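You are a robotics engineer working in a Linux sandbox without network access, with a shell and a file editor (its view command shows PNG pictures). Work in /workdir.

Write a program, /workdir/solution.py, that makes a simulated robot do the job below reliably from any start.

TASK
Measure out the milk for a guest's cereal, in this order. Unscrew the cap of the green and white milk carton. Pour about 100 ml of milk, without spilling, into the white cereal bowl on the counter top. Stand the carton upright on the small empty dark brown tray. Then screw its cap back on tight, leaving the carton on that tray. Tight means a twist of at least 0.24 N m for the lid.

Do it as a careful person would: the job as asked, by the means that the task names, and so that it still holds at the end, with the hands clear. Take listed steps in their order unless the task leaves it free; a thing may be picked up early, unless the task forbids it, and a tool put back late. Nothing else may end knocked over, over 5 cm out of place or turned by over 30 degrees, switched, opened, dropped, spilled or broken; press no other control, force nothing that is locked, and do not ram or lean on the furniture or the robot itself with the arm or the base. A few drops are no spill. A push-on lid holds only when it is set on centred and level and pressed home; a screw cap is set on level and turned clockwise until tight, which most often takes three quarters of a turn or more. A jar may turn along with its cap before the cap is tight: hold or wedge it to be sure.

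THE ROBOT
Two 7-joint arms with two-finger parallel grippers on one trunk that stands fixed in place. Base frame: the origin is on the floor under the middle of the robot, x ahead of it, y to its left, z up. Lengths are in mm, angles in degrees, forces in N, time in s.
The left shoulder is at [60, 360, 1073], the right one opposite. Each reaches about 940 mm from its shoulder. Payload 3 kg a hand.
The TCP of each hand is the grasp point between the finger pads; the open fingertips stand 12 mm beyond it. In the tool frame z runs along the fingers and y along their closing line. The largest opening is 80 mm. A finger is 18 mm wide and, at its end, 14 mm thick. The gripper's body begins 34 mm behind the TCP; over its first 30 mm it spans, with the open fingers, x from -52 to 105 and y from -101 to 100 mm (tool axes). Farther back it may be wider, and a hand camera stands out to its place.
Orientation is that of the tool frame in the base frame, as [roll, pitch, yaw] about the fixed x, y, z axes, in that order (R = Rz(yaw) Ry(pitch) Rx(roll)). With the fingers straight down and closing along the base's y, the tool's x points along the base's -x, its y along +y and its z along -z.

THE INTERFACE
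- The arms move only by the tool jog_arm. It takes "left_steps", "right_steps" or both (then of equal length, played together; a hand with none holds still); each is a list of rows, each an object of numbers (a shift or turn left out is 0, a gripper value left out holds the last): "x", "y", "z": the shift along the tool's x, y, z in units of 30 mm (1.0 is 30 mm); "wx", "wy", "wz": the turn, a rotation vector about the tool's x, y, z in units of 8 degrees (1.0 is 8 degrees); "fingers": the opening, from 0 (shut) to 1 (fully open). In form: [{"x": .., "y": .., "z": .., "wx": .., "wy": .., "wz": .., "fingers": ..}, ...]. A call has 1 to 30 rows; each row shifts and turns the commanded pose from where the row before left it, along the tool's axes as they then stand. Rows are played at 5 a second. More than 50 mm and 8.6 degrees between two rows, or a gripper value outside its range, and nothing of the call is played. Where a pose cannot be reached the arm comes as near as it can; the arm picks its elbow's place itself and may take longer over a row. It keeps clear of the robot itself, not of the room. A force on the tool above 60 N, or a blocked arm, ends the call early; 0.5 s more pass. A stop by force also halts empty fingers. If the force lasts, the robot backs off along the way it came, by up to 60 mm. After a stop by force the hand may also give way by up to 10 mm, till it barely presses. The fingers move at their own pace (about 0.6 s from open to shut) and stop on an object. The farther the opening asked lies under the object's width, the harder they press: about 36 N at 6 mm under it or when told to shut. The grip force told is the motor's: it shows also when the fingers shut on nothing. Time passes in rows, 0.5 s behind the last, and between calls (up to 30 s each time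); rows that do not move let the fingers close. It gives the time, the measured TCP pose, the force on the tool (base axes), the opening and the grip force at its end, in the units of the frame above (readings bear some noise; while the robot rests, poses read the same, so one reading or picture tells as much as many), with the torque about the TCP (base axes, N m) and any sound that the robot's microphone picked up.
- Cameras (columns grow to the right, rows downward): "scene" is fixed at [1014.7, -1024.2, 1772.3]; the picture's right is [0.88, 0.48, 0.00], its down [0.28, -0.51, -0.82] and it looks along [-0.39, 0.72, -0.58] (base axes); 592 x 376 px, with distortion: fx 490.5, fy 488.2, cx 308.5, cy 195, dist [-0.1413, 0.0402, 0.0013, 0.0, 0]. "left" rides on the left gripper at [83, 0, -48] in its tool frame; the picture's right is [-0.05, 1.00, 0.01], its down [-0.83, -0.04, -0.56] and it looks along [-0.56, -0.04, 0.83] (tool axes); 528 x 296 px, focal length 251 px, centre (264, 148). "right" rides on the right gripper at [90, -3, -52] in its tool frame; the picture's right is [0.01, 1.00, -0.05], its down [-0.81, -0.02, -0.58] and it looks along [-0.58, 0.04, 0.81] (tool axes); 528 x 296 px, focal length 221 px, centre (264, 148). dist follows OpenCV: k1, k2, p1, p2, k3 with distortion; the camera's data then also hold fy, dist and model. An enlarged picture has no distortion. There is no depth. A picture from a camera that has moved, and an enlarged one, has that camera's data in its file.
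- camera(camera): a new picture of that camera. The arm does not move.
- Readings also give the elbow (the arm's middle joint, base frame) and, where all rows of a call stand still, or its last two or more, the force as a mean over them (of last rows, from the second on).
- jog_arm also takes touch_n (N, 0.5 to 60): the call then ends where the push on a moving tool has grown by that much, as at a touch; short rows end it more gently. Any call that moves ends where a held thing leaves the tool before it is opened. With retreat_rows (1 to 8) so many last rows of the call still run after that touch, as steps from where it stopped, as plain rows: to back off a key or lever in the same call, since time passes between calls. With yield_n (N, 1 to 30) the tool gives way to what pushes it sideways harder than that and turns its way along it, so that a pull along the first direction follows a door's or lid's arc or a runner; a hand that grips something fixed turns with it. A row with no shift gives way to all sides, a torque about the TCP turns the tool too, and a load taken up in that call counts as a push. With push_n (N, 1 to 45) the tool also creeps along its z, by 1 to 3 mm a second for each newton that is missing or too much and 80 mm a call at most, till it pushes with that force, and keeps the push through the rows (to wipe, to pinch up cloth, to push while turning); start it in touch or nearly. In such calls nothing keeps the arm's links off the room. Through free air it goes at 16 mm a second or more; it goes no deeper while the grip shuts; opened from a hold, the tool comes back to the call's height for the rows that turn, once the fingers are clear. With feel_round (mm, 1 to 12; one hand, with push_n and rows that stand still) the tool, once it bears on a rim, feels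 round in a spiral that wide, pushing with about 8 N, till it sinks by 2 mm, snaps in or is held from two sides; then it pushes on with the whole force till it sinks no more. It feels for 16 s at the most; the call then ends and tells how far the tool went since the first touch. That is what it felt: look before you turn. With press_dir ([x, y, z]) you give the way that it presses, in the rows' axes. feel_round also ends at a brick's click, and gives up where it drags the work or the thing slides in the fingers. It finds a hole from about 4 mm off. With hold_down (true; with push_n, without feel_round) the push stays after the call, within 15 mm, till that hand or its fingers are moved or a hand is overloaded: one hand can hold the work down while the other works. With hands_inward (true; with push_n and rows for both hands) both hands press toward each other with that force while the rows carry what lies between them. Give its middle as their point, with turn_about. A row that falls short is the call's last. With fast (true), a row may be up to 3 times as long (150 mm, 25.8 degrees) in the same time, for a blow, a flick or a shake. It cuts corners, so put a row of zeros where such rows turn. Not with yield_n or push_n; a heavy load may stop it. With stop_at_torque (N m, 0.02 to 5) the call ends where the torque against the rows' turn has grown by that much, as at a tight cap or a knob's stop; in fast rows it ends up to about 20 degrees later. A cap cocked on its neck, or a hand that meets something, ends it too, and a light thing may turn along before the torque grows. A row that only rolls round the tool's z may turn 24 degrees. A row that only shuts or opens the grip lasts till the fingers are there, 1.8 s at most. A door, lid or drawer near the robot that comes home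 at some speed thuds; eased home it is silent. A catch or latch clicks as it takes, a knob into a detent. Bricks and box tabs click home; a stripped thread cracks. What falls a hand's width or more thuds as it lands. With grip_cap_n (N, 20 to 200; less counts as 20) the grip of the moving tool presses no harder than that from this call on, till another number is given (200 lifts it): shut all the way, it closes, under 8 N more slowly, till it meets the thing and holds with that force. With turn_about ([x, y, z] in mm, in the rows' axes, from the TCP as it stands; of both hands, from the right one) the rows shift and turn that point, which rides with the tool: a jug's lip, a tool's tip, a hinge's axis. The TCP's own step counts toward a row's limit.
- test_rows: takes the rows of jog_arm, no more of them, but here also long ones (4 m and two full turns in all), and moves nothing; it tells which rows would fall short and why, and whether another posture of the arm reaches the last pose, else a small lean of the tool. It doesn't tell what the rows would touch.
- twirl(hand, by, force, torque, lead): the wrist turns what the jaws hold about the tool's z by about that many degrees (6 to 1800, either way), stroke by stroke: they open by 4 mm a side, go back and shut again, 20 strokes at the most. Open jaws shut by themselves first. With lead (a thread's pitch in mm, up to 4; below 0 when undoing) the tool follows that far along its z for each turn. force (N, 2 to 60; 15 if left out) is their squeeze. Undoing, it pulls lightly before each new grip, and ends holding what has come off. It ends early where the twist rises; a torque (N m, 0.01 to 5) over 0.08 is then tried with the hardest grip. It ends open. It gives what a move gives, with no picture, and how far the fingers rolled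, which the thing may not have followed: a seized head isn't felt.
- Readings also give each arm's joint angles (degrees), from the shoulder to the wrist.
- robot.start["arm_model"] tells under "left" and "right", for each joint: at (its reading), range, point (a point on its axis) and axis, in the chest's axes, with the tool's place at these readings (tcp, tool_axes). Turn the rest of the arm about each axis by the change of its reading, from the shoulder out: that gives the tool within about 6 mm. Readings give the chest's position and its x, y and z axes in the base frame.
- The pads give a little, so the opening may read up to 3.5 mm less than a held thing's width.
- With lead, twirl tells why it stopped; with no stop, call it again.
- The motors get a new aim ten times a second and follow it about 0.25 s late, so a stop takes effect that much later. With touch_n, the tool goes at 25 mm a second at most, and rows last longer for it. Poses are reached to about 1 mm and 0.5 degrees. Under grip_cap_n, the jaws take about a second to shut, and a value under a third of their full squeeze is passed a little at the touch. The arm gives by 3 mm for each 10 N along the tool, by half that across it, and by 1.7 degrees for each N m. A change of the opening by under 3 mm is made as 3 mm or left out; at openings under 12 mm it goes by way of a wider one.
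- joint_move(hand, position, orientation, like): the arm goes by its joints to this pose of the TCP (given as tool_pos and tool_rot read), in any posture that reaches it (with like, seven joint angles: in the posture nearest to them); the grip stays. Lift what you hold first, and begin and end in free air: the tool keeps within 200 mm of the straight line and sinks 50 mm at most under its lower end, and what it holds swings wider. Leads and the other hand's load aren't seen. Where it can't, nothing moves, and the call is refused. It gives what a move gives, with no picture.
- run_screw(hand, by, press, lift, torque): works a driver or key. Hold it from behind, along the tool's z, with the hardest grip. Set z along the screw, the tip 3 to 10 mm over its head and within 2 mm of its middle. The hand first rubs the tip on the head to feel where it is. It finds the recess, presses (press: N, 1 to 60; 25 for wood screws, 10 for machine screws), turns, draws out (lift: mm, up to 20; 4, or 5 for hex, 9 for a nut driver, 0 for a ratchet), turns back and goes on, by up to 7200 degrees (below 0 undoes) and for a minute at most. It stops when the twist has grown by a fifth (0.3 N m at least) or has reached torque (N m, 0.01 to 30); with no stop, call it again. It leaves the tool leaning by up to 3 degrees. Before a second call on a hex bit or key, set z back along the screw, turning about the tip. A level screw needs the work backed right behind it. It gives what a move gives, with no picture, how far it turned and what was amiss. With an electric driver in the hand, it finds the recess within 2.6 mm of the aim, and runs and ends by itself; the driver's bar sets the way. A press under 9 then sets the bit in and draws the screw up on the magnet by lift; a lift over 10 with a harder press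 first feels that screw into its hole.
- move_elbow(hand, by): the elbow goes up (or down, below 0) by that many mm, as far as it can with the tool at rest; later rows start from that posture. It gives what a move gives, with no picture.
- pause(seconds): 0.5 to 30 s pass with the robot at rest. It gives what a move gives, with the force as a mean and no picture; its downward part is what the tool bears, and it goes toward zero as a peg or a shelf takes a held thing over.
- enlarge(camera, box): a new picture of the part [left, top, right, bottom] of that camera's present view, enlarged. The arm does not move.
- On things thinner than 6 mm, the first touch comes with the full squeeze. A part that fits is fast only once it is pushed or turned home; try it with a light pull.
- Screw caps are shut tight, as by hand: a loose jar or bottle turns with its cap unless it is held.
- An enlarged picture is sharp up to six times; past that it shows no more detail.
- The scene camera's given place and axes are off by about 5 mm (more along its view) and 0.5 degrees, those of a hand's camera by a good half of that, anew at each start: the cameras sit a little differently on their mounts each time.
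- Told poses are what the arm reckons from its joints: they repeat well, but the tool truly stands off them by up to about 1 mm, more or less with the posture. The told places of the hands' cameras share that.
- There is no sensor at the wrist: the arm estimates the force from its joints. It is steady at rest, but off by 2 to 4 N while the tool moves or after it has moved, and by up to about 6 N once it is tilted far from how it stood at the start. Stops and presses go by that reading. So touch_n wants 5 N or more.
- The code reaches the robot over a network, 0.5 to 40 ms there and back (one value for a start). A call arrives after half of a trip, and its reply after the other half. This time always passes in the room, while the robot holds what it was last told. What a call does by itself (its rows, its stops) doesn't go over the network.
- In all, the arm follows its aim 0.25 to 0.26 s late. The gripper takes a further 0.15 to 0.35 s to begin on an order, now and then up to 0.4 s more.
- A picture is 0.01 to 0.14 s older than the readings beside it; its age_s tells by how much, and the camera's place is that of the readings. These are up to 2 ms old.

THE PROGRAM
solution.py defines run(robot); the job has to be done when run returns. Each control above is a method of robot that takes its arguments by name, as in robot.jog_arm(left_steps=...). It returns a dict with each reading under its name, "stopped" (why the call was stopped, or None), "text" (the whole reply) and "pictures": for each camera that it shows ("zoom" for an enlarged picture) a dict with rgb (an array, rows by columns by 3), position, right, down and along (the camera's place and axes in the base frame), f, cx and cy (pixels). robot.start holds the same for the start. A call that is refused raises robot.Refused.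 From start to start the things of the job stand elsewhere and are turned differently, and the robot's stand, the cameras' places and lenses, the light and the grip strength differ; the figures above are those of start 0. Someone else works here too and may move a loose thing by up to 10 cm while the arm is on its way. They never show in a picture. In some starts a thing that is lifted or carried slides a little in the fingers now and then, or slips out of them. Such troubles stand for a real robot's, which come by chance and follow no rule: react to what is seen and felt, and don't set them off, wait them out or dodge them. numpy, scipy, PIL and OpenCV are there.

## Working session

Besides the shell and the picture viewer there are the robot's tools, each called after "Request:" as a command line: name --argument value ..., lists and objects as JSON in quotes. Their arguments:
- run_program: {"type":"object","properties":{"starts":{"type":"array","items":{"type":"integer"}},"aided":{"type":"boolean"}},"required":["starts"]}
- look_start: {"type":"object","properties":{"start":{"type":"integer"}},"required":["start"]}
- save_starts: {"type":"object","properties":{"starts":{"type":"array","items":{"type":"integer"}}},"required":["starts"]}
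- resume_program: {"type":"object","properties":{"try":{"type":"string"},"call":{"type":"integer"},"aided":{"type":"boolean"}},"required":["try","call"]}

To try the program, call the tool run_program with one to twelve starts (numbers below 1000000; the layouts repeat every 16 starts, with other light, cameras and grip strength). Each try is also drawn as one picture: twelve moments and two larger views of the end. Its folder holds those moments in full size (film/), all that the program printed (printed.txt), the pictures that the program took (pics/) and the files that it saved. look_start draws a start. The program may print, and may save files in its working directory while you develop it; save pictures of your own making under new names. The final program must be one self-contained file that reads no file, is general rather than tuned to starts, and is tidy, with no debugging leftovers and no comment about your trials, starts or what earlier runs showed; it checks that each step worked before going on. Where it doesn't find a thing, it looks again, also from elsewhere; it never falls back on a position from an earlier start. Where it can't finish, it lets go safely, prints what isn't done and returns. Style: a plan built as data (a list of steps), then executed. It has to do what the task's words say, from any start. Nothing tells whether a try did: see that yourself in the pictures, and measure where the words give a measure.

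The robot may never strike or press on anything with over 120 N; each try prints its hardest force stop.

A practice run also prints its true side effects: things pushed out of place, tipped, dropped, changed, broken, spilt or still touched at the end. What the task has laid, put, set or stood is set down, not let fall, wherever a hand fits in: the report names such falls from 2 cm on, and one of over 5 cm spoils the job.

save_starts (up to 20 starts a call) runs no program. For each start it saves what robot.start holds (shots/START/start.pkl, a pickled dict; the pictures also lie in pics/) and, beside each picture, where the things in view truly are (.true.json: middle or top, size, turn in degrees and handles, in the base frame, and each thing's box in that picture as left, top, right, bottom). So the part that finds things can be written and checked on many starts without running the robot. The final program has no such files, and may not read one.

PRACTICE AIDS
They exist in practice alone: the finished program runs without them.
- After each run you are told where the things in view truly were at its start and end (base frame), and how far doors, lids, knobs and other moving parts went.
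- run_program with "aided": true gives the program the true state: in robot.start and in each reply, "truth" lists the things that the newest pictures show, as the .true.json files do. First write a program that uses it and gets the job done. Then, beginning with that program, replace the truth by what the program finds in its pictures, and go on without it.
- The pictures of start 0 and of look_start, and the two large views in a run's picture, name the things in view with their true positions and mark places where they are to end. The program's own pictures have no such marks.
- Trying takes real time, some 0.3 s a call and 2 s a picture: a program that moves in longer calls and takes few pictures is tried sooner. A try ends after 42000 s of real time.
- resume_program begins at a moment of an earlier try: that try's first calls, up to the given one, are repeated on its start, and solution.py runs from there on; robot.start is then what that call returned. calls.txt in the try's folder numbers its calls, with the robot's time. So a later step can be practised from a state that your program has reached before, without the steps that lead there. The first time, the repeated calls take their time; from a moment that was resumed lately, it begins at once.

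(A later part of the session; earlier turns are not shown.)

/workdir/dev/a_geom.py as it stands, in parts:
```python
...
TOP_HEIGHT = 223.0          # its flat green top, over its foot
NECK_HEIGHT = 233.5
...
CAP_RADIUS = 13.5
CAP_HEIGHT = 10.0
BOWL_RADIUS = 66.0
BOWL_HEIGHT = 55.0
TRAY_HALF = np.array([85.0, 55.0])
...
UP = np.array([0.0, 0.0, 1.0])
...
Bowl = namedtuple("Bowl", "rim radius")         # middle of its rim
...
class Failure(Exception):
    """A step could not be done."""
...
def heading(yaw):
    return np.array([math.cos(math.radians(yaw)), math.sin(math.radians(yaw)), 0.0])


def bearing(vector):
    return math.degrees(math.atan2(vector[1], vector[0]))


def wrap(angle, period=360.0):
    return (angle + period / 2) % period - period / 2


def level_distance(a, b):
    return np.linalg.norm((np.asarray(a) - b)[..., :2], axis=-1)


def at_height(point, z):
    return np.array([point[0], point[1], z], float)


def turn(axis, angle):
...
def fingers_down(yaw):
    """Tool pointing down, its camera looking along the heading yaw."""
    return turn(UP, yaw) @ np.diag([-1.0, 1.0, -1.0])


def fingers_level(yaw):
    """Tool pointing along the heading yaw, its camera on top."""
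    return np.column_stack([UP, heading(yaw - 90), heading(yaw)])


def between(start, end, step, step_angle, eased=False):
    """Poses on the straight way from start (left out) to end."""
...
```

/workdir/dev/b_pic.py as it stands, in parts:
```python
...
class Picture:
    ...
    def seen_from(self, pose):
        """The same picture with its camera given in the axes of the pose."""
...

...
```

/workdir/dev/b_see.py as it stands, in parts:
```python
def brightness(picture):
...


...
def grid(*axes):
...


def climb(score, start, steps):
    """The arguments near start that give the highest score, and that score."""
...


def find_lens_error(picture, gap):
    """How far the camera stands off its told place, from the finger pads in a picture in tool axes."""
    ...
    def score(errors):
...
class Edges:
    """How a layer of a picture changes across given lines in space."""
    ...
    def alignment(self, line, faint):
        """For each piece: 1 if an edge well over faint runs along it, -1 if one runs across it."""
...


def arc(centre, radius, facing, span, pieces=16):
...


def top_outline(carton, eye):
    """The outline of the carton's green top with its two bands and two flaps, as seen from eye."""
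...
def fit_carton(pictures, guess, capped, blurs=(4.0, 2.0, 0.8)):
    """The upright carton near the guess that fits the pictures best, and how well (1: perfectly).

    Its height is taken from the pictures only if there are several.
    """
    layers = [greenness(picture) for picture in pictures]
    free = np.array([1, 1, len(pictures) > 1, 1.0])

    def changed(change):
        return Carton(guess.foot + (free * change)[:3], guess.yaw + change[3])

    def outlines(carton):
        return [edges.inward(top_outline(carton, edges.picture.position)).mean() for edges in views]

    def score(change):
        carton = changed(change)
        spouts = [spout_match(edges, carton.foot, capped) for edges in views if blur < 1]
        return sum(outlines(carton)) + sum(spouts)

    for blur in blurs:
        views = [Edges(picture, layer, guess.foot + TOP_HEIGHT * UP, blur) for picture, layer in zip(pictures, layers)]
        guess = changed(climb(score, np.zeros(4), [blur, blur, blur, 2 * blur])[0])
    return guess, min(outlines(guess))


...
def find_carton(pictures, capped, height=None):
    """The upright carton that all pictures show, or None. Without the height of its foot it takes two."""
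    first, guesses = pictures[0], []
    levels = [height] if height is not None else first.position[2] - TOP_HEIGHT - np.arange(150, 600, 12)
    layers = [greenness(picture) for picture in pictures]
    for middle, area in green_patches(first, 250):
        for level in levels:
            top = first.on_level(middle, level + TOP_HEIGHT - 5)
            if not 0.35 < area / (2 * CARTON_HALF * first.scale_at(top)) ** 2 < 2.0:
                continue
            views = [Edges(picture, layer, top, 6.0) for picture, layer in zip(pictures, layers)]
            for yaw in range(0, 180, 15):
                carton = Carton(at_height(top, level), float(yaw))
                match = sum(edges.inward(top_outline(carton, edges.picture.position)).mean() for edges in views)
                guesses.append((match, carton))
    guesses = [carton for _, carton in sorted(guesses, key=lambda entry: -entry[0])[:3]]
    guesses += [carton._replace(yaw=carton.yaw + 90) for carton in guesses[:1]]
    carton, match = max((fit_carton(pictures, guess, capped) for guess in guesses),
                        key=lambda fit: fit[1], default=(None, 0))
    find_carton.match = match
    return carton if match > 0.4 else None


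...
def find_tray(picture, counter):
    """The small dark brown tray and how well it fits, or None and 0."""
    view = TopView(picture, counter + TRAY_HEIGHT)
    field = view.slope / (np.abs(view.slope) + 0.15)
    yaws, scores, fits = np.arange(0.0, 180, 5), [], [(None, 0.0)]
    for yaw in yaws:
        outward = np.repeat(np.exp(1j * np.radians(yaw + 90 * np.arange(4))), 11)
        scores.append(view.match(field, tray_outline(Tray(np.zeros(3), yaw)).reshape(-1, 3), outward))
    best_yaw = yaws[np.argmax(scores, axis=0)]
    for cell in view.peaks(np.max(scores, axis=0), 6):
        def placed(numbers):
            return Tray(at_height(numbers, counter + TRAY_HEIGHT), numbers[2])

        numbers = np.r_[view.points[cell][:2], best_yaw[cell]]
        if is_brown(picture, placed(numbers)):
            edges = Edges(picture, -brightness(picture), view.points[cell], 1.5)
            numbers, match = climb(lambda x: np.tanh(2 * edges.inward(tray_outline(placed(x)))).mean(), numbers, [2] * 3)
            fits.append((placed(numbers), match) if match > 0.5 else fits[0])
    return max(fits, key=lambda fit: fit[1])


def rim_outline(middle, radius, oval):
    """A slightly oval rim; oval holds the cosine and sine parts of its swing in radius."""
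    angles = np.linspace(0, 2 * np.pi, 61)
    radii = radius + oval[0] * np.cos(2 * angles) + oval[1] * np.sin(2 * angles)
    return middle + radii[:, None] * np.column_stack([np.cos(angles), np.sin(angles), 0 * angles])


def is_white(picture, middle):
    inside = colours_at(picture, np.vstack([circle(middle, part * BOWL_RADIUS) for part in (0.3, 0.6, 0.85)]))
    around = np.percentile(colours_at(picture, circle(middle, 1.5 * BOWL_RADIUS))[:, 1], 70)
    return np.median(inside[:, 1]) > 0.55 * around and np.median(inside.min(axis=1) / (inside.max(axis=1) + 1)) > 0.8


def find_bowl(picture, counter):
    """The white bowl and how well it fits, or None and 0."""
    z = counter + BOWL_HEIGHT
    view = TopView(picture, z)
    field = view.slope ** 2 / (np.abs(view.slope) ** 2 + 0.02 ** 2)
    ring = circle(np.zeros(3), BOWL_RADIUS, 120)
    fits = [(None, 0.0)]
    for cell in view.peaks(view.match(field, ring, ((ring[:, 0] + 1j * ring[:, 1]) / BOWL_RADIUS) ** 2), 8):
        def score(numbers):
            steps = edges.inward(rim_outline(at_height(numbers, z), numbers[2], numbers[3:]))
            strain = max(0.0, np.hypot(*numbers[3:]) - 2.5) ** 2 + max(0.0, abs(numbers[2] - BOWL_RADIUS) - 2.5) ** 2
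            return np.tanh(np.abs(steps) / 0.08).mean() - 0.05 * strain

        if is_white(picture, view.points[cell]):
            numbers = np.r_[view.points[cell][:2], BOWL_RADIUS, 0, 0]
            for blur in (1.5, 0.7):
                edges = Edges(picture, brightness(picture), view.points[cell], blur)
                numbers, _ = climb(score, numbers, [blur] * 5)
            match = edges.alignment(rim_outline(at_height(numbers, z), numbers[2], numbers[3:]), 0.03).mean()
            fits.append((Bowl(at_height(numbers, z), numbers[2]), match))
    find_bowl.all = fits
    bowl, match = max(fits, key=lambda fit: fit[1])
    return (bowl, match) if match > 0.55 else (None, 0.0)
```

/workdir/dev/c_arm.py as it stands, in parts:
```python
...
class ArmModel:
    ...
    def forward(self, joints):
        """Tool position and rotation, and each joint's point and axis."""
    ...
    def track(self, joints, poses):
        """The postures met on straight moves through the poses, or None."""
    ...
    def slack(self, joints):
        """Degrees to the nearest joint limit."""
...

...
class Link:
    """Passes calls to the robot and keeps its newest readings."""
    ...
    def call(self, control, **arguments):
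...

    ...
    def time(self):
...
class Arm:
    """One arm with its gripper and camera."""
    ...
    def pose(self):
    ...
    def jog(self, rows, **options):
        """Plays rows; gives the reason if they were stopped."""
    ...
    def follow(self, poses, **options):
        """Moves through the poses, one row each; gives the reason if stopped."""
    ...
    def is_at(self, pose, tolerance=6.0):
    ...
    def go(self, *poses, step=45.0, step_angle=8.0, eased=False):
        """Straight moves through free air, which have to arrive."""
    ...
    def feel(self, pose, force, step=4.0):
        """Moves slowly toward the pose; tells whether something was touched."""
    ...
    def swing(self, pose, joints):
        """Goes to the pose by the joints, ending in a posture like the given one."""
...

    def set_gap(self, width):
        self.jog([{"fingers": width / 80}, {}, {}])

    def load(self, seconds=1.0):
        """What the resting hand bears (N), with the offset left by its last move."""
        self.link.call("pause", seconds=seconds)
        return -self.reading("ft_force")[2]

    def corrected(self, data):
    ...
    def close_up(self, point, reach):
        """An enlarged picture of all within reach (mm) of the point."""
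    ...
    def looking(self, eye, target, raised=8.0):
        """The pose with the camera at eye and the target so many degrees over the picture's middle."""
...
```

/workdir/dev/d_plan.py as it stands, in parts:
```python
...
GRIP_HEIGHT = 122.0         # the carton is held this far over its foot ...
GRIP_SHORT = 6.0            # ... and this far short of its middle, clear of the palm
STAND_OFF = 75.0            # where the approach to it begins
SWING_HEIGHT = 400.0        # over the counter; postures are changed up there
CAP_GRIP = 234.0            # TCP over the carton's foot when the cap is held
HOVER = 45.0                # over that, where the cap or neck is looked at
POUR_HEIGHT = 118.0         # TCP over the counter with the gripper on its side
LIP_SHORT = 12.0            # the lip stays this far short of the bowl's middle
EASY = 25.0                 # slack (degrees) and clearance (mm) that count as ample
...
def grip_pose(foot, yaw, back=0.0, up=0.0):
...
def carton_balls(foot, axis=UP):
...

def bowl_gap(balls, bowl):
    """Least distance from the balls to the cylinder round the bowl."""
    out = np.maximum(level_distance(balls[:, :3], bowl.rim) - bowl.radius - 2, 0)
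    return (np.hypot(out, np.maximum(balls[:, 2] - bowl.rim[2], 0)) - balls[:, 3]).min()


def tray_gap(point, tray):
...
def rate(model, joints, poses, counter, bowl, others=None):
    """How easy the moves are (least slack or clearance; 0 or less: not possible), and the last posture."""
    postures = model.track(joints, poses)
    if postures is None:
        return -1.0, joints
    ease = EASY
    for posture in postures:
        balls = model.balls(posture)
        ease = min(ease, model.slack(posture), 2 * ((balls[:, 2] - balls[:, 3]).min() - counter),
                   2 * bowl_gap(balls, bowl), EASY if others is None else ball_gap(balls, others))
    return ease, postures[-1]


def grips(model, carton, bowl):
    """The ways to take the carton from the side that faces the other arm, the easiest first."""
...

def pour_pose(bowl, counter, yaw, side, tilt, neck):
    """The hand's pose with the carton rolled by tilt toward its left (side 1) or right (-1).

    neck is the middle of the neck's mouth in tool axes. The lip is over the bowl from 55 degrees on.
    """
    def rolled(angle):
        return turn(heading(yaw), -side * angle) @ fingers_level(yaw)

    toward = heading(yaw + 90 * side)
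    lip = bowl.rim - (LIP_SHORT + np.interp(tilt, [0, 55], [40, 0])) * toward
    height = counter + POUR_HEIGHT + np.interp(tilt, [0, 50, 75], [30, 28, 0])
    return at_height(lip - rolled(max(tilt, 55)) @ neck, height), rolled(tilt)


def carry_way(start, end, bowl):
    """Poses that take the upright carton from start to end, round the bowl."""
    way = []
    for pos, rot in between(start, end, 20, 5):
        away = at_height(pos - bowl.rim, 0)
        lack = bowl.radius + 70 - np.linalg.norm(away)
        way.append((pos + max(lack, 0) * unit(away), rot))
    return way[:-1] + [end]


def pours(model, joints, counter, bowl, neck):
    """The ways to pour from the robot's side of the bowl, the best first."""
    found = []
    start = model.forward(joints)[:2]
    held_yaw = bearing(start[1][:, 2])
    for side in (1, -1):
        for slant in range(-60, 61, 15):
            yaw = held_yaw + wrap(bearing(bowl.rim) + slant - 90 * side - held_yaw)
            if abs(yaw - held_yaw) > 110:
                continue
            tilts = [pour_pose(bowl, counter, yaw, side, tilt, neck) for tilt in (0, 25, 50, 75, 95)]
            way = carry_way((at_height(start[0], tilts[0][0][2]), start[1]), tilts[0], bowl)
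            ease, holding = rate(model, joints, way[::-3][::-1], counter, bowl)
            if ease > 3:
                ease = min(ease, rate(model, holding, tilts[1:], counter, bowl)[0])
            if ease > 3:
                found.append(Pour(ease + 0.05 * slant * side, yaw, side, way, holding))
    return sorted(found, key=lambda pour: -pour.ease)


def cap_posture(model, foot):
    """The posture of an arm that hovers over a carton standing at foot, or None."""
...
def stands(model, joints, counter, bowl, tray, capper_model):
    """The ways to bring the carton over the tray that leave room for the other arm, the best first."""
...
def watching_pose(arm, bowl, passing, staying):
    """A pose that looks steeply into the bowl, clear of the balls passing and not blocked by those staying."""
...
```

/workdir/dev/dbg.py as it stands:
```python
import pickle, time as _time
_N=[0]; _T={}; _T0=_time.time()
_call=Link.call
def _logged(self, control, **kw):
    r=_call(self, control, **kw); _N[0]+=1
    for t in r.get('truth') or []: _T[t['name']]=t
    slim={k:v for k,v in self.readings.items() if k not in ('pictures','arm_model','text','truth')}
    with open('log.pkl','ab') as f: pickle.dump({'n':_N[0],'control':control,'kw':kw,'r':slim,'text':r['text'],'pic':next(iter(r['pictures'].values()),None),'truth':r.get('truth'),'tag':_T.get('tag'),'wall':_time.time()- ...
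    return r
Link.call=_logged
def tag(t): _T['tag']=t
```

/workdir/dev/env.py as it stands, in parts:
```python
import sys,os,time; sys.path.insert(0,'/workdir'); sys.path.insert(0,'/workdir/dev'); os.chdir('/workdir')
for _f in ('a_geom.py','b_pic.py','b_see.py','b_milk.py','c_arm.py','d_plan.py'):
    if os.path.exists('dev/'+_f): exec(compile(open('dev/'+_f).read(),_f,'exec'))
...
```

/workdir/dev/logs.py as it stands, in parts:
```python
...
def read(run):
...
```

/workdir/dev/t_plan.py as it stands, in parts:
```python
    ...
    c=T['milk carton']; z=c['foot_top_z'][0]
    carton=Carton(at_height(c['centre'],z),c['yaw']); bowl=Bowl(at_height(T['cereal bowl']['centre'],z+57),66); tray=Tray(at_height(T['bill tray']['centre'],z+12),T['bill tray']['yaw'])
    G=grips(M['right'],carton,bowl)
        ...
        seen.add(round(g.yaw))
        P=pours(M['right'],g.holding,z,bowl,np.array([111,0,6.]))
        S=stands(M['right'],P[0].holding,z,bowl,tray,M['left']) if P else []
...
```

View /workdir/pics/m.png

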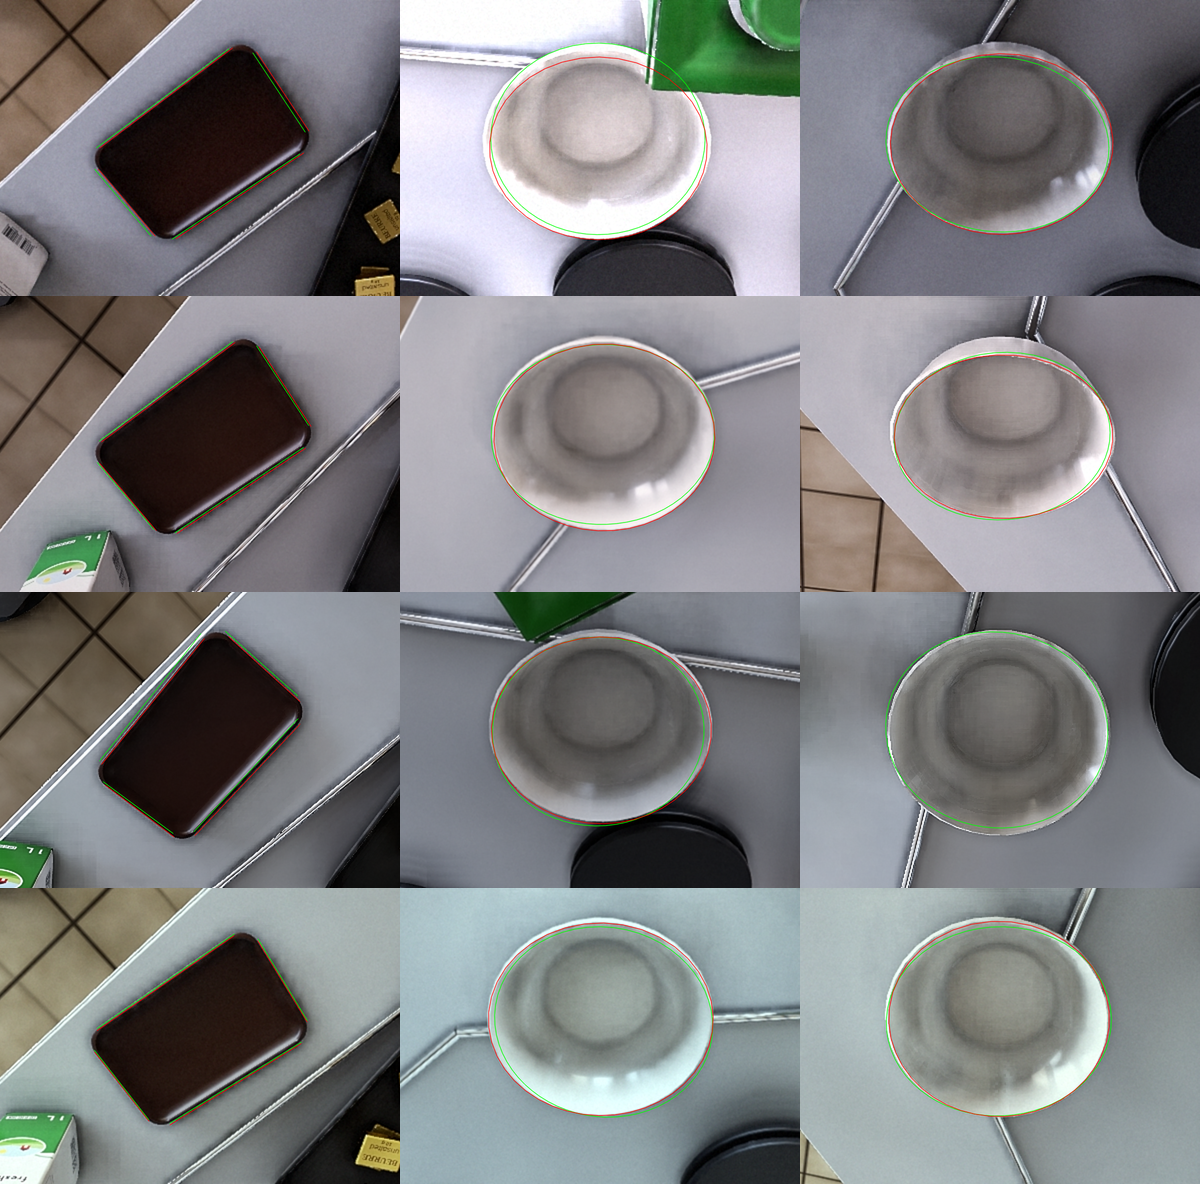

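```bash
cd /workdir/dev; python3 - <<'E'
s=open('a_geom.py').read()
s=s.replace('BOWL_RADIUS = 66.0','BOWL_RADIUS = 67.5').replace('BOWL_HEIGHT = 55.0','BOWL_HEIGHT = 56.0')
open('a_geom.py','w').write(s)
s=open('b_see.py').read()
a=s.index('def rim_outline'); b=s.index('def is_white'); s=s[:a]+s[b:]
a=s.index('        def score(numbers):\n            steps = edges.inward(rim'); b=s.index('    find_bowl.all')
s=s[:a]+'''        def rim(numbers):
            return arc(at_height(numbers, z), BOWL_RADIUS + 2 * math.tanh(numbers[2] / 2), 0, 360, 60)

        if is_white(picture, view.points[cell]):
            numbers = at_height(view.points[cell], 0)
            for blur in (1.5, 0.7):
                edges = Edges(picture, brightness(picture), view.points[cell], blur)
                numbers, _ = climb(lambda x: np.tanh(np.abs(edges.inward(rim(x))) / 0.08).mean(), numbers, [blur] * 3)
            middle = at_height(numbers, z)
            fits.append((Bowl(middle, level_distance(rim(numbers)[0], middle)), edges.alignment(rim(numbers), 0.02).mean()))
'''+s[b:]
s=s.replace("(bowl, match) if match > 0.55","(bowl, match) if match > 0.45").replace("if match > 0.5 else fits[0]","if match > 0.68 else fits[0]")
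s=s.replace('''    def outlines(carton):
        return [edges.inward(top_outline(carton, edges.picture.position)).mean() for edges in views]
''','''    def outlines(carton):
        return np.array([edges.inward(top_outline(carton, edges.picture.position)).ravel() for edges in views])
''').replace("return sum(outlines(carton)) + sum(spouts)","return outlines(carton).mean(axis=1).sum() + sum(spouts)")
s=s.replace('''    return guess, min(outlines(guess))
''','''    views = [Edges(picture, layer, guess.foot + TOP_HEIGHT * UP, 2.0) for picture, layer in zip(pictures, layers)]
    return guess, (outlines(guess) > 0.25).mean(axis=1).min()
''').replace("and how well (1: perfectly)","and the share of its outline seen").replace("if match > 0.4 else None","if match > 0.65 else None")
open('b_see.py','w').write(s)

s=open('d_plan.py').read()
a=s.index('def pour_pose'); b=s.index('def carry_way')
s=s[:a]+'''def box_edges(low, high):
    """Points along the edges of a box."""
    points = grid(*np.linspace(low, high, 15).T)
    return points[(np.isclose(points, low) | np.isclose(points, high)).sum(axis=1) >= 2]


# The gripper's body, its fingers, its camera and the held carton, in tool axes.
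POURING_SHAPE = np.vstack([
    box_edges([-24, -101, -95], [24, 101, -34]), box_edges([-11, -60, -34], [11, 60, 12]),
    box_edges([68, -20, -75], [108, 20, -36]),
    box_edges([-GRIP_HEIGHT - 10, -35, GRIP_SHORT - 35], [TOP_HEIGHT - GRIP_HEIGHT, 35, GRIP_SHORT + 35])])
NECK_IN_HAND = np.array([NECK_HEIGHT - GRIP_HEIGHT, 0.0, GRIP_SHORT])


def pour_pose(bowl, counter, yaw, side, tilt):
    """The hand's lowest safe pose with the carton tipped toward its left (side 1) or right (-1).

    The lip is over the bowl from 50 degrees of tilt on.
    """
    def tipped(angle):
        return turn(heading(toward + 90), angle) @ fingers_level(yaw)

    toward = yaw + side * (90 - POUR_SKEW)
    lip = bowl.rim - (LIP_SHORT + np.interp(tilt, [0, 50], [50, 0])) * heading(toward)
    pos = at_height(lip - tipped(max(tilt, 50)) @ NECK_IN_HAND, 0)
    points = pos + POURING_SHAPE @ tipped(tilt).T
    outside = level_distance(points, bowl.rim) - bowl.radius
    floor = np.interp(outside, [6, 22], [bowl.rim[2] + 9, counter + 14])
    carried = counter + GRIP_HEIGHT + CARRY_HEIGHT - tilt
    return at_height(pos, max(carried, (floor - points[:, 2]).max())), tipped(tilt)


'''+s[b:]
s=s.replace('''POUR_HEIGHT = 118.0         # TCP over the counter with the gripper on its side
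''','''CARRY_HEIGHT = 30.0         # the carried carton's foot over the counter
POUR_SKEW = 15.0            # tipping a little forward, too, lifts the gripper's end clear of the bowl
''').replace('STAND_OFF = 75.0 ','STAND_OFF = 85.0 ')
s=s.replace("def pours(model, joints, counter, bowl, neck)","def pours(model, joints, counter, bowl)").replace("tilt, neck) for tilt in (0, 25, 50, 75, 95)","tilt) for tilt in (0, 25, 50, 75, 95)").replace("slant - 90 * side - held_yaw","slant - (90 - POUR_SKEW) * side - held_yaw")
s=s.replace('''    ease = EASY
    for posture in postures:
        balls = model.balls(posture)
        ease = min(ease, model.slack(posture), 2 * ((balls[:, 2] - balls[:, 3]).min() - counter),
                   2 * bowl_gap(balls, bowl), EASY''','''    ease = EASY
    for posture in postures:
        balls = model.balls(posture)
        ease = min(ease, model.slack(posture), 4 * ((balls[:, 2] - balls[:, 3]).min() - counter),
                   4 * bowl_gap(balls, bowl), EASY''')
s=s.replace('''def bowl_gap(''','''def laden_balls(model, postures):
    """The balls of an arm and the carton that it holds, in all these postures."""
    balls = []
    for posture in postures:
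        pos, rot = model.forward(posture)[:2]
        balls += [model.balls(posture), carton_balls(pos + rot @ [-GRIP_HEIGHT, 0, GRIP_SHORT], rot[:, 0])]
    return np.vstack(balls)


def bowl_gap(''')
open('d_plan.py','w').write(s)

s=open('c_arm.py').read()
s=s.replace('''    def set_gap(self, width):
        self.jog([{"fingers": width / 80}, {}, {}])
''','''    def set_gap(self, width):
        self.jog([{"fingers": width / 80}])

    def grip(self, force):
        """Shuts the fingers with that force and gives the width of what they hold."""
        self.jog([{"fingers": 0}, {}, {}], grip_cap_n=force)
        return self.gap
''')
open('c_arm.py','w').write(s)
E
cat > b_milk.py <<'E'
# --------------------------------------------------------------------------
# The milk
# --------------------------------------------------------------------------

PORTION = 100.0             # ml
MILK_WEIGHT = 0.0101        # N a ml
EMPTY_WEIGHT = 0.3          # N, carton and cap
INSIDE_HALF = 32.0
BORE_RADIUS = 9.3
ROW_TIME = 0.2
POUR_HEAD = 9.0             # mm of milk over the lip: a stream that neither dribbles nor shoots

CAPACITY = (2 * INSIDE_HALF) ** 2 * (TOP_HEIGHT - 2) / 1000
INSIDE = grid(*[(np.arange(count) + 0.5) / count * (high - low) + low for low, high, count in (
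    (-INSIDE_HALF, INSIDE_HALF, 24), (-INSIDE_HALF, INSIDE_HALF, 7), (1, TOP_HEIGHT - 1, 25))])


def head(volume, tilt):
    """How high the milk stands over the lip of the tipped carton (mm)."""
    up = turn(heading(POUR_SKEW + 90), -tilt) @ UP
    lip = NECK_HEIGHT * up[2] - BORE_RADIUS * math.sin(math.radians(tilt))
    return np.quantile(INSIDE @ up, np.clip(volume / CAPACITY, 0, 0.99)) - lip


def tilt_for(volume, wanted_head):
    return optimize.brentq(lambda tilt: head(volume, tilt) - wanted_head, 0, 130, xtol=0.01)


def outflow(over_lip):
    """ml a second through the round neck, which acts as a weir."""
    return 0.5 * max(over_lip, 0.0) ** 2


def poured_by(volume, tilts):
    """What runs out (ml) while the carton goes through the tilts, one a row."""
    left = volume
    for tilt in np.interp(np.arange(0.125, len(tilts) - 1, 0.25), np.arange(len(tilts)), tilts):
        left -= outflow(head(left, tilt)) * ROW_TIME / 4
    return volume - left


def pouring_tilts(volume, amount, rest):
    """Tilts, one a row, from the tilt rest and back to it, that pour out the amount in a steady stream."""
    def tilts(over_lip):
        brink, first = tilt_for(volume, -5), tilt_for(volume, over_lip)
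        steady = np.linspace(first, tilt_for(volume - 0.85 * amount, over_lip), rows + 1)
        back = np.linspace(steady[-1], rest, math.ceil((steady[-1] - rest) / 8) + 1)
        return np.r_[np.linspace(rest, brink, 5)[:-1], np.linspace(brink, first, 4)[:-1], steady, back[1:]]

    rows = max(1, round(0.85 * amount / outflow(POUR_HEAD) / ROW_TIME))
    return tilts(optimize.brentq(lambda over: poured_by(volume, tilts(over)) - amount, -2, 18, xtol=0.02))


E
cat > e_job.py <<'E'
# --------------------------------------------------------------------------
# The job
# --------------------------------------------------------------------------

CARTON_FORCE = 20.0         # N; the carton is crushed by a hard grip
CAP_FORCE = 30.0
CAP_OPENING = 44.0
THREAD_PITCH = 3.0
TIGHT_TORQUE = 0.45         # N m; well over the 0.24 asked for, as the twist is only estimated

# Where the cameras stand to look over the counter: ahead, sideways shift of the pair, height, and aim ahead.
LOOKOUTS = [(380, 0, 1450, 640), (340, 150, 1500, 600), (340, -150, 1500, 600), (480, 0, 1480, 720)]


class Job:
    """What is known of the things, and the steps that work on them."""

    def __init__(self, robot):
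        self.link = Link(robot)
        self.arms = [Arm(self.link, "left"), Arm(self.link, "right")]
        self.capper = self.holder = None
        self.carton = self.bowl = self.tray = self.counter = None
        self.capped, self.holding = True, False
        self.volume, self.poured = None, 0.0
        self.pour = None

    # ---- looking

    def take_lookout(self, ahead, shift, height, aim):
        poses = {arm: arm.looking(np.array([ahead, shift + 170 * arm.side, height]),
                                  np.array([aim, 1.5 * shift + 60 * arm.side, height - 570]), 5) for arm in self.arms}
        for arm in sorted(self.arms, key=lambda arm: arm.side * (arm.pose[0][1] - poses[arm][0][1])):
            arm.go(poses[arm])

    def survey(self):
        """Finds carton, bowl and tray, and gives the cap to the arm nearer to the tray."""
        bowls, trays = [], []
        for number, lookout in enumerate(LOOKOUTS):
            self.take_lookout(*lookout)
            if number == 0:
                for arm in self.arms:
                    arm.lens_error = find_lens_error(arm.close_up(arm.pose[0], 38).seen_from(arm.pose), arm.gap)
            pictures = [arm.picture() for arm in self.arms]
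            self.carton = find_carton(pictures, True) or find_carton(pictures[::-1], True) or self.carton
            if self.carton is None:
                continue
            self.counter = self.carton.foot[2]
            for arm, picture in zip(self.arms, pictures):
                bowl, tray = find_bowl(picture, self.counter)[0], find_tray(picture, self.counter)[0]
                if bowl:
                    bowls.append(find_bowl(arm.close_up(bowl.rim, 110), self.counter))
                if tray:
                    trays.append(find_tray(arm.close_up(tray.middle, 130), self.counter))
            self.bowl, self.tray = (max(fits, key=lambda fit: fit[1], default=(None, 0))[0] for fits in (bowls, trays))
            if self.bowl and self.tray:
                self.capper, self.holder = sorted(
                    self.arms, key=lambda arm: level_distance(arm.model.shoulder, self.tray.middle)
                    - level_distance(arm.model.shoulder, self.bowl.rim))
                return
        missing = [name for name in ("carton", "bowl", "tray") if getattr(self, name) is None]
        raise Failure(f"the {missing[0]} was not found")

    def see_carton(self, arm):
        """The carton as this arm's camera shows it now, near where it was or elsewhere, and the picture."""
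        picture = arm.close_up(self.carton.foot + TOP_HEIGHT * UP, 70)
        carton, match = fit_carton([picture], self.carton, self.capped)
        if match < 0.75:
            picture = arm.picture()
            carton = find_carton([picture], self.capped, self.carton.foot[2])
        return carton, picture

    def has_moved(self, carton):
        return level_distance(carton.foot, self.carton.foot) > 12 or abs(wrap(carton.yaw - self.carton.yaw, 90)) > 10

    def stand_by(self, target):
        """Takes the cap hand up to its own side, looking at the target."""
        pos, rot = self.capper.pose
        eye = np.array([400, np.clip(self.capper.side * target[1] + 420, 330, 560) * self.capper.side, self.counter + 560])
        self.capper.go((at_height(pos, max(pos[2], self.counter + 350)), rot), self.capper.looking(eye, target, 10))

    # ---- taking the carton

    def choose_grip(self):
        model = self.holder.model
        for grip in grips(model, self.carton, self.bowl):
            ways = pours(model, grip.holding, self.counter, self.bowl)
            if ways and stands(model, ways[0].holding, self.counter, self.bowl, self.tray, self.capper.model):
                return grip
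        raise Failure("the carton, bowl and tray can't all be reached")

    def reach_round_carton(self):
        """Brings the open fingers round the carton, looking on the way. False if it is not where it was."""
        holder, grip = self.holder, self.choose_grip()
        self.stand_by(self.carton.foot + TOP_HEIGHT * UP)
        holder.swing(grip_pose(self.carton.foot, grip.yaw, STAND_OFF, SWING_HEIGHT - GRIP_HEIGHT), grip.posture)
        yaw, pictures = grip.yaw, []
        for up in (190, 110):
            holder.go(grip_pose(self.carton.foot, yaw, STAND_OFF, up))
            carton, picture = self.see_carton(holder)
            if carton is None or self.has_moved(carton):
                return False
            pictures.append(picture)
        self.carton = fit_carton(pictures, carton, self.capped)[0]
        yaw += wrap(self.carton.yaw - yaw, 90)
        holder.go(grip_pose(self.carton.foot, yaw, STAND_OFF, 20), grip_pose(self.carton.foot, yaw, 55), step=25)
        carton = self.see_carton(self.capper)[0]
        if carton is not None and self.has_moved(carton):
            return False
        holder.feel(grip_pose(self.carton.foot, yaw), 9, step=5)
        carton = self.see_carton(self.capper)[0]
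        if holder.is_at(grip_pose(self.carton.foot, yaw)) and (carton is None or not self.has_moved(carton)):
            return True
        holder.go(grip_pose(self.carton.foot, yaw, STAND_OFF), step=15)
        return False

    def find_carton_again(self):
        self.holder.go((at_height(self.holder.pose[0], self.counter + SWING_HEIGHT), self.holder.pose[1]))
        carton = self.see_carton(self.holder)[0] or self.see_carton(self.capper)[0]
        if carton is None:
            self.holder.swing((np.array([400, 300 * self.holder.side, self.counter + 480]), fingers_down(0)),
                              self.holder.model.rest)
        for lookout in LOOKOUTS:
            if carton is None:
                self.take_lookout(*lookout)
                carton = find_carton([arm.picture() for arm in self.arms], self.capped)
        if carton is None:
            raise Failure("no upright carton is to be seen any more")
        self.carton = carton

    def shut_on_carton(self):
        self.holding = True
        if not 58 < self.holder.grip(CARTON_FORCE) < 71:
            raise Failure("the fingers did not close on the carton's sides")

    def let_go_of_carton(self):
        self.holder.set_gap(80)
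        self.holding = False

    def take_carton(self):
        for _ in range(5):
            if self.reach_round_carton():
                self.shut_on_carton()
                return
            self.find_carton_again()
        raise Failure("the fingers did not get round the carton")

    def weigh_once(self):
        """The force reading drifts whenever the arm moves, so the load is taken off with the arm at rest."""
        holder, standing = self.holder, self.holder.pose
        holder.go((standing[0] + 6 * UP, standing[1]))
        holder.load(0.5)
        laden = holder.load()
        self.let_go_of_carton()
        weight = laden - holder.load()
        holder.go(standing)
        self.shut_on_carton()
        return weight

    def weigh_carton(self):
        weights = [self.weigh_once() for _ in range(WEIGHINGS)]
        self.volume = (np.median(weights) - EMPTY_WEIGHT) / MILK_WEIGHT
        note("weights", np.array(weights))
        if not PORTION < self.volume < 1.1 * CAPACITY:
            raise Failure(f"the carton's weight makes no sense ({np.median(weights):.1f} N)")

    def carry(self, way):
        self.holder.follow(way)
        if self.holder.gap < 55:
            self.holding = False
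            raise Failure("the carton slipped out of the fingers")
        if not self.holder.is_at(way[-1]):
            raise Failure("the carton could not be carried all the way")

    def lift_carton(self):
        pos, rot = self.holder.pose
        self.carry(between((pos, rot), (at_height(pos, self.counter + GRIP_HEIGHT + CARRY_HEIGHT), rot), 12, 5, True))

    def set_carton_down(self):
        """Lowers the carton till it is borne, lets it stand by itself, and takes hold of it again."""
        holder = self.holder
        pos, rot = holder.pose
        lowest, laden = (at_height(pos, self.counter + GRIP_HEIGHT - 10), rot), holder.load(0.5)
        for _ in range(4):
            holder.feel(lowest, 5, step=1.5)
            if laden - holder.load(0.5) > 3.5:
                break
        else:
            raise Failure("the carton did not come to stand on anything")
        self.let_go_of_carton()
        self.shut_on_carton()
        self.carton = self.carton._replace(foot=holder.pose[0] + rot @ [-GRIP_HEIGHT, 0, GRIP_SHORT])

    def bring_within_reach(self):
        """Moves a carton that the cap hand can't reach to a free spot nearer to it."""
        foot, model = self.carton.foot, self.capper.model
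        if cap_posture(model, foot) is not None:
            return
        pos, rot = self.holder.pose
        inward = bearing(model.shoulder - foot)
        for distance, slant in itertools.product(range(20, 220, 20), (0, 20, -20, 40, -40, 60)):
            shift = distance * heading(inward + self.capper.side * slant)
            if (tray_gap(foot + shift, self.tray) > 55 and level_distance(foot + shift, self.bowl.rim) > 140
                    and cap_posture(model, foot + 0.85 * shift) is not None
                    and rate(self.holder.model, self.holder.joints, [(pos + shift, rot)], self.counter, self.bowl)[0] > 5):
                self.lift_carton()
                self.carry(carry_way(self.holder.pose, (self.holder.pose[0] + shift, rot), self.bowl))
                self.set_carton_down()
                return
        raise Failure("there is no spot where both hands reach the carton")

    # ---- the cap

    def locate_spout(self):
        """Looks at the held carton's top from two sides; ends hovering over it."""
        capper, foot, pictures = self.capper, self.carton.foot, []
        outward = bearing(foot - capper.model.shoulder)
        if level_distance(capper.pose[0], foot) > 20:
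            capper.go((foot + (CAP_GRIP + HOVER + 45) * UP - 40 * heading(outward), fingers_down(outward - 45)))
        for slant in (-45, 45):
            capper.go((foot + (CAP_GRIP + HOVER) * UP, fingers_down(outward + slant)))
            pictures.append(capper.close_up(foot + TOP_HEIGHT * UP, 60))
        carton = find_carton(pictures, self.capped, foot[2])
        if carton is None:
            raise Failure("the carton's top is not seen where it is held")
        self.carton = carton

    def over_spout(self, up):
        return self.carton.foot + (CAP_GRIP + up) * UP, fingers_down(bearing(-self.capper.pose[1][:, 0]))

    def holds_cap(self):
        return abs(self.capper.gap - 2 * CAP_RADIUS) < 4

    def unscrew_cap(self):
        capper = self.capper
        for _ in range(3):
            capper.set_gap(CAP_OPENING)
            self.locate_spout()
            capper.go(self.over_spout(18), step=15)
            capper.feel(self.over_spout(0), 9)
            if capper.is_at(self.over_spout(0), 2.5):
                reply = self.link.call("twirl", hand=capper.name, by=-1080, force=CAP_FORCE, lead=-THREAD_PITCH)
                note("unscrew", reply["stopped"], reply["fingers rolled"])
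                if "come off" in (reply["stopped"] or "") and self.holds_cap():
                    capper.go(self.over_spout(HOVER), step=8)
                    self.capped = False
                    return
            capper.set_gap(CAP_OPENING)
            capper.go(self.over_spout(HOVER), step=15)
        raise Failure("the cap did not come off")

    def screw_cap_on(self):
        capper = self.capper
        self.locate_spout()
        capper.go(self.over_spout(22), self.over_spout(13), step=10)
        capper.jog([{}] * 10, push_n=8)
        note("seated", capper.pose[0] - self.carton.foot)
        reply = self.link.call("twirl", hand=capper.name, by=900, force=CAP_FORCE, lead=THREAD_PITCH, torque=TIGHT_TORQUE)
        note("screw", reply["stopped"], reply["fingers rolled"])
        capper.go(self.over_spout(HOVER), step=15)
        self.capped = True

    # ---- pouring

    def see_bowl(self):
        """The bowl as the cap hand's camera shows it now, or None."""
        return (find_bowl(self.capper.close_up(self.bowl.rim, 100), self.counter)[0]
                or find_bowl(self.capper.picture(), self.counter)[0])

    def tipped(self, tilts):
        return [pour_pose(self.bowl, self.counter, self.pour.yaw, self.pour.side, tilt) for tilt in tilts]

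    def carry_to_bowl(self):
        holder, capper = self.holder, self.capper
        capper.shift(50 * UP + 45 * heading(bearing(capper.model.shoulder - capper.pose[0])))
        for _ in range(5):
            for self.pour in pours(holder.model, holder.joints, self.counter, self.bowl):
                postures = holder.model.track(holder.joints, self.pour.way[::-3][::-1] + self.tipped((25, 50, 65)))
                watch = postures and watching_pose(capper, self.bowl, laden_balls(holder.model, postures),
                                                   laden_balls(holder.model, postures[-2:]))
                if watch:
                    break
            else:
                raise Failure("there is no way to pour into the bowl and watch it")
            capper.go(watch)
            planned, self.bowl = self.bowl, self.see_bowl()
            if self.bowl is None:
                raise Failure("the bowl is not seen any more")
            if level_distance(planned.rim, self.bowl.rim) > 15:
                continue
            self.lift_carton()
            self.carry(carry_way(holder.pose, self.tipped([0])[0], self.bowl))
            return
        raise Failure("the bowl does not stay in one place")

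    def pour_milk(self):
        rest = tilt_for(self.volume, 0) - 16
        self.carry(self.tipped(rest * (1 - np.cos(np.linspace(0, np.pi, 15)[1:])) / 2))
        experiment(self, rest)
        self.carry(self.tipped(rest * (1 + np.cos(np.linspace(0, np.pi, 15)[1:])) / 2))

    # ---- the tray

    def stand_on_tray(self):
        holder, capper = self.holder, self.capper
        self.stand_by(self.tray.middle)
        tray = find_tray(capper.close_up(self.tray.middle, 200), self.counter)[0]
        if tray is None:
            raise Failure("the tray is not seen any more")
        self.tray = tray
        ways = stands(holder.model, holder.joints, self.counter, self.bowl, self.tray, capper.model)
        if not ways:
            raise Failure("the tray can't be reached")
        self.carry(ways[0].way)
        self.set_carton_down()

    def clear_hands(self):
        self.let_go_of_carton()
        self.holder.shift(-STAND_OFF * self.holder.pose[1][:, 2], step=15)
        self.stand_by(self.tray.middle)
        self.holder.shift(60 * UP)


PLAN = [
    ("find the carton, the bowl and the tray", Job.survey),
    ("take hold of the carton", Job.take_carton),
    ("weigh the carton", Job.weigh_carton),
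    ("bring the carton within reach of both hands", Job.bring_within_reach),
    ("unscrew the cap", Job.unscrew_cap),
    ("carry the carton to the bowl", Job.carry_to_bowl),
    ("pour 100 ml of milk", Job.pour_milk),
    ("stand the carton on the tray", Job.stand_on_tray),
    ("screw the cap on tight", Job.screw_cap_on),
    ("take the hands away", Job.clear_hands),
]


def run(robot):
    job = Job(robot)
    for number, (name, step) in enumerate(PLAN):
        try:
            step(job)
        except Failure as failure:
            print(f"Could not {name}: {failure}.")
            print("Not done:", "; ".join(name for name, _ in PLAN[number:]))
            return
    print("Done.")
E
cat >> dbg.py <<'E'
np.set_printoptions(precision=1,suppress=True,linewidth=200)
def note(*a):
    with open('notes.txt','a') as f: print(_N[0],*[round(float(x),2) if isinstance(x,(float,np.floating)) else x for x in a],file=f)
def _wrap(name, step):
    def f(job):
        tag(step.__name__); step(job); note('DONE',step.__name__,job.link.time,int(_time.time()-_T0),*([job.carton.foot,job.carton.yaw,job.bowl.rim,job.tray.middle] if job.tray else []))
        pickle.dump({**{k:(tuple(v) if isinstance(v,tuple) else v) for k,v in vars(job).items() if isinstance(v,(tuple,float,int,bool,np.ndarray))},'lens':{a.name:a.lens_error for a in job.arms}},open(f'state_{step.__name__}.pkl','wb'))
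    return name,f
PLAN[:]=[_wrap(*p) for p in PLAN]
E
cat > x_dry.py <<'E'
WEIGHINGS=3
def _pm(self):
    self.carry(self.tipped(np.linspace(0,40,7)[1:])); self.capper.close_up(self.bowl.rim,80); self.carry(self.tipped(np.linspace(40,0,7)[1:]))
PLAN[6]=_wrap('pour',_pm)
E
cat > build.sh <<'E'
#!/bin/bash
# build.sh [extra dev files...]
cd /workdir/dev; cat a_geom.py b_pic.py b_see.py b_milk.py c_arm.py d_plan.py e_job.py "$@" > ../solution.py; python3 -c "exec(open('/workdir/solution.py').read())"
E
chmod +x build.sh; ./build.sh dbg.py x_dry.py
sed -i "s/'a_geom.py','b_pic.py',/'a_geom.py','b_pic.py','b_see.py','b_milk.py',/; s/,np.array(\[111,0,6.\]))/)/; s/z+57),66)/z+56),67.5)/" t_plan.py; python3 t_plan.py | grep -v cap | cut -c1-140
python3 - <<'E'
exec(open('/workdir/dev/env.py').read())
b=Bowl(np.array([0,0,56.]),67.5)
print([(t,round(pour_pose(b,0,0,1,t)[0][2]),round((lambda p:p[0]+p[1]@NECK_IN_HAND)(pour_pose(b,0,0,1,t))[2]-9)) for t in range(0,100,5)])
for v in (400,600,750,850):
    t0=time.time(); print(v,round(tilt_for(v,0),1),pouring_tilts(v,100,tilt_for(v,0)-16),round(time.time()-t0,2))
E
python3 t_see.py | awk '{print}' | grep -E "None|NONE| [0-9]{2,3} 0\.[0-9]+ \|" | cut -c1-150
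```

```text
     -30 [  83.   17.  -43.  135. -100.   71.  -29.] [(28, -35, 1), (27, -50, 1), (26, -65, 1)] [(25, 25), (24, 10)] 0.2
     -2 [  64.   11.  -22.  137. -129.   65.  -22.] [(28, -23, 1), (27, -38, 1), (26, -53, 1)] [(25, 7), (24, -8)] 0.2
     -31 [ 48.  29.   7. 109. -96.  90. -41.] [(27, -53, 1), (26, -68, 1), (26, -83, 1)] [(24, 7), (24, -8)] 0.2
     26 [  83.   42.  -39.   96. -140.   37.   -7.] [(28, 4, 1), (27, -11, 1)] [(25, 34), (24, 19)] 0.1
     -26 [ 87.  21. -41. 132. -98.  70. -29.] [(26, -69, 1), (26, -84, 1), (25, -99, 1)] [(25, 6), (24, -9)] 0.2
     -68 [ 44.  47.   5.  82. -76. 112. -48.] [(27, -52, 1), (26, -67, 1), (26, -82, 1)] [(24, 8), (24, -7)] 0.2
     -54 [ 49.  29.   9. 111. -76. 107. -37.] [(28, -17, 1), (27, -32, 1), (26, -47, 1)] [(25, 13), (24, -2)] 0.1
     -6 [  30.    4.    4.  147. -137.   68.  -20.] [(26, -73, 1), (26, -88, 1), (25, -58, 1)] [(25, 17), (24, 2)] 0.2
     -16 [  79.   31.  -40.  117. -106.   57.  -29.] [(27, -48, 1), (27, -33, 1), (26, -63, 1)] [(25, 12), (24, -3)] 0.2
     -3 [  67.   33.  -42.  113. -135.   45.  -10.] [(28, -35, 1), (27, -50, 1), (26, -65, 1)] [(25, 10), (24, -5)] 0.2
     -96 [ 75.  48. -37.  88. -36. 116. -50.] [(28, -25, 1), (27, -40, 1), (26, -55, 1)] [(25, 20), (24, 5)] 0.1
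     -6 [  37.   -1.    6.  152. -128.   71.  -22.] [(28, -25, 1), (27, -40, 1), (26, -55, 1)] [(25, 20), (24, 5)] 0.3
     -60 [ 46.  45.   6.  85. -80. 108. -48.] [(28, -40, 1), (27, -55, 1), (26, -70, 1)] [(25, 20), (24, 5)] 0.2
     -54 [ 47.  31.   8. 108. -79. 105. -39.] [(27, -42, 1), (27, -57, 1), (26, -72, 1)] [(23, 18), (22, 3)] 0.2
     -60 [ 40.  28.   9. 112. -79. 104. -38.] [(26, -79, 1), (26, -94, 1), (25, -109, 1)] [(25, 11), (24, -4)] 0.2
     -68 [ 45.  39.   7.  93. -73. 113. -43.] [(27, -54, 1), (26, -69, 1), (26, -84, 1)] [(25, 6), (24, -9)] 0.2
     -46 [ 46.  30.   8. 111. -86.  99. -39.] [(26, -65, 1), (26, -80, 1), (25, -50, 1)] [(25, 10), (24, -5)] 0.2
[(0, 152, 254), (5, 149, 251), (10, 152, 252), (15, 153, 251), (20, 153, 248), (25, 152, 244), (30, 151, 237), (35, 148, 229), (40, 144, 219), (45, 139, 207), (50, 133, 194), (55, 126, 180), (60, 118, 164), (65, 110, 147), (70, 106, 133), (75, 106, 124), (80, 106, 114), (85, 105, 104), (90, 109, 99), (95, 118, 98)]
400 87.3 [71.3 74.7 78.1 81.5 85.  87.3 89.7 92.1 92.4 92.7 92.9 93.2 93.5 93.8 94.  94.3 94.6 94.9 87.  79.2 71.3] 0.04
600 81.0 [65.  68.4 71.8 75.2 78.6 81.  83.3 85.7 86.  86.3 86.5 86.8 87.1 87.4 87.6 87.9 88.2 88.4 80.6 72.8 65. ] 0.04
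750 73.5 [57.5 60.5 63.6 66.7 69.8 73.4 76.9 80.5 80.8 81.1 81.5 81.8 82.1 82.5 82.8 83.1 83.5 83.8 77.2 70.6 64.  57.5] 0.06
850 56.9 [40.9 43.3 45.6 47.9 50.3 57.1 63.9 70.8 71.7 72.7 73.7 74.6 75.6 76.6 77.5 78.5 79.5 80.4 72.5 64.6 56.7 48.8 40.9] 0.06
4 C2 [-0.6  0.3 -0.4] 1 1.00 |T1.0 8 0.74 |T1.0 NONE |B 0.00/0.18 |B 0.67/0.21 1
8 C1 [ 1.  -0.9  0. ] -2 0.88 |T0.7 NONE |T0.9 6 0.76 |B 0.00/0.13 |B 0.73/0.43 7
12 C2 [ 0.8 -0.1 -1.6] 1 1.00 |T1.0 1 0.87 |T1.0 NONE |B 0.64/0.13 2 |B 0.71/0.19 2
13 C2 [-1.8 -0.2  0.2] -0 0.96 |T1.0 3 0.77 |T0.8 NONE |B 0.67/0.28 1 |B 0.68/0.22 2
14 C2 [-1.2  1.1  0.6] 3 0.98 |T1.0 5 0.83 |T1.0 NONE |B 0.23/0.38 |B 0.79/0.30 6
15 C1 [-1.  -1.1  0. ] -1 0.94 |T1.0 3 0.83 |T1.0 NONE |B 0.00/-0.05 |B 0.79/0.17 3
18 C1 [-1.3  1.3  0. ] 2 1.00 |T1.0 2 0.90 |T0.9 NONE |B 0.00/0.10 |B 0.65/0.07 5
100004 C1 [0.6 0.2 0. ] 0 1.00 |T1.0 4 0.72 |T0.8 NONE |B 0.00/0.21 |B 0.84/0.17 3
100008 C2 [-2.2  2.8  0.8] -1 0.81 |T1.0 10 0.69 |B 0.32/0.27 |B 0.76/0.11 6
100014 C2 [-1.3  0.1 -0.5] 0 0.96 |T1.0 2 0.73 |T1.0 NONE |B 0.53/0.27 5 |B 0.64/0.15 2
900000 C2 [ 0.1  1.2 -1.5] -0 1.00 |T1.0 4 0.84 |T0.7 NONE |B 0.13/0.21 |B 0.64/0.22 5
900001 C2 [-0.  -1.   2.6] 1 0.98 |T1.0 5 0.83 |T1.0 NONE |B 0.22/0.00 |B 0.60/0.22 7
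900002 C2 [-0.1 -0.3 -1.6] -0 0.85 |T1.0 1 0.93 |T1.0 NONE |B 0.67/0.00 1 |B 0.70/0.11 3
900004 C2 [-1.4  0.8  0.4] 2 0.94 |T1.0 4 0.77 |T1.0 NONE |B 0.00/0.27 |B 0.73/0.03 5
900013 C2 [ 0.  -1.5  0.5] -0 0.98 |T1.0 2 0.92 |T0.9 NONE |B 0.00/0.07 |B 0.64/0.20 4
900015 C2 [-0.2 -0.8  0.1] 0 1.00 |T1.0 3 0.80 |T0.8 NONE |B 0.39/0.16 |B 0.79/0.11 5
```

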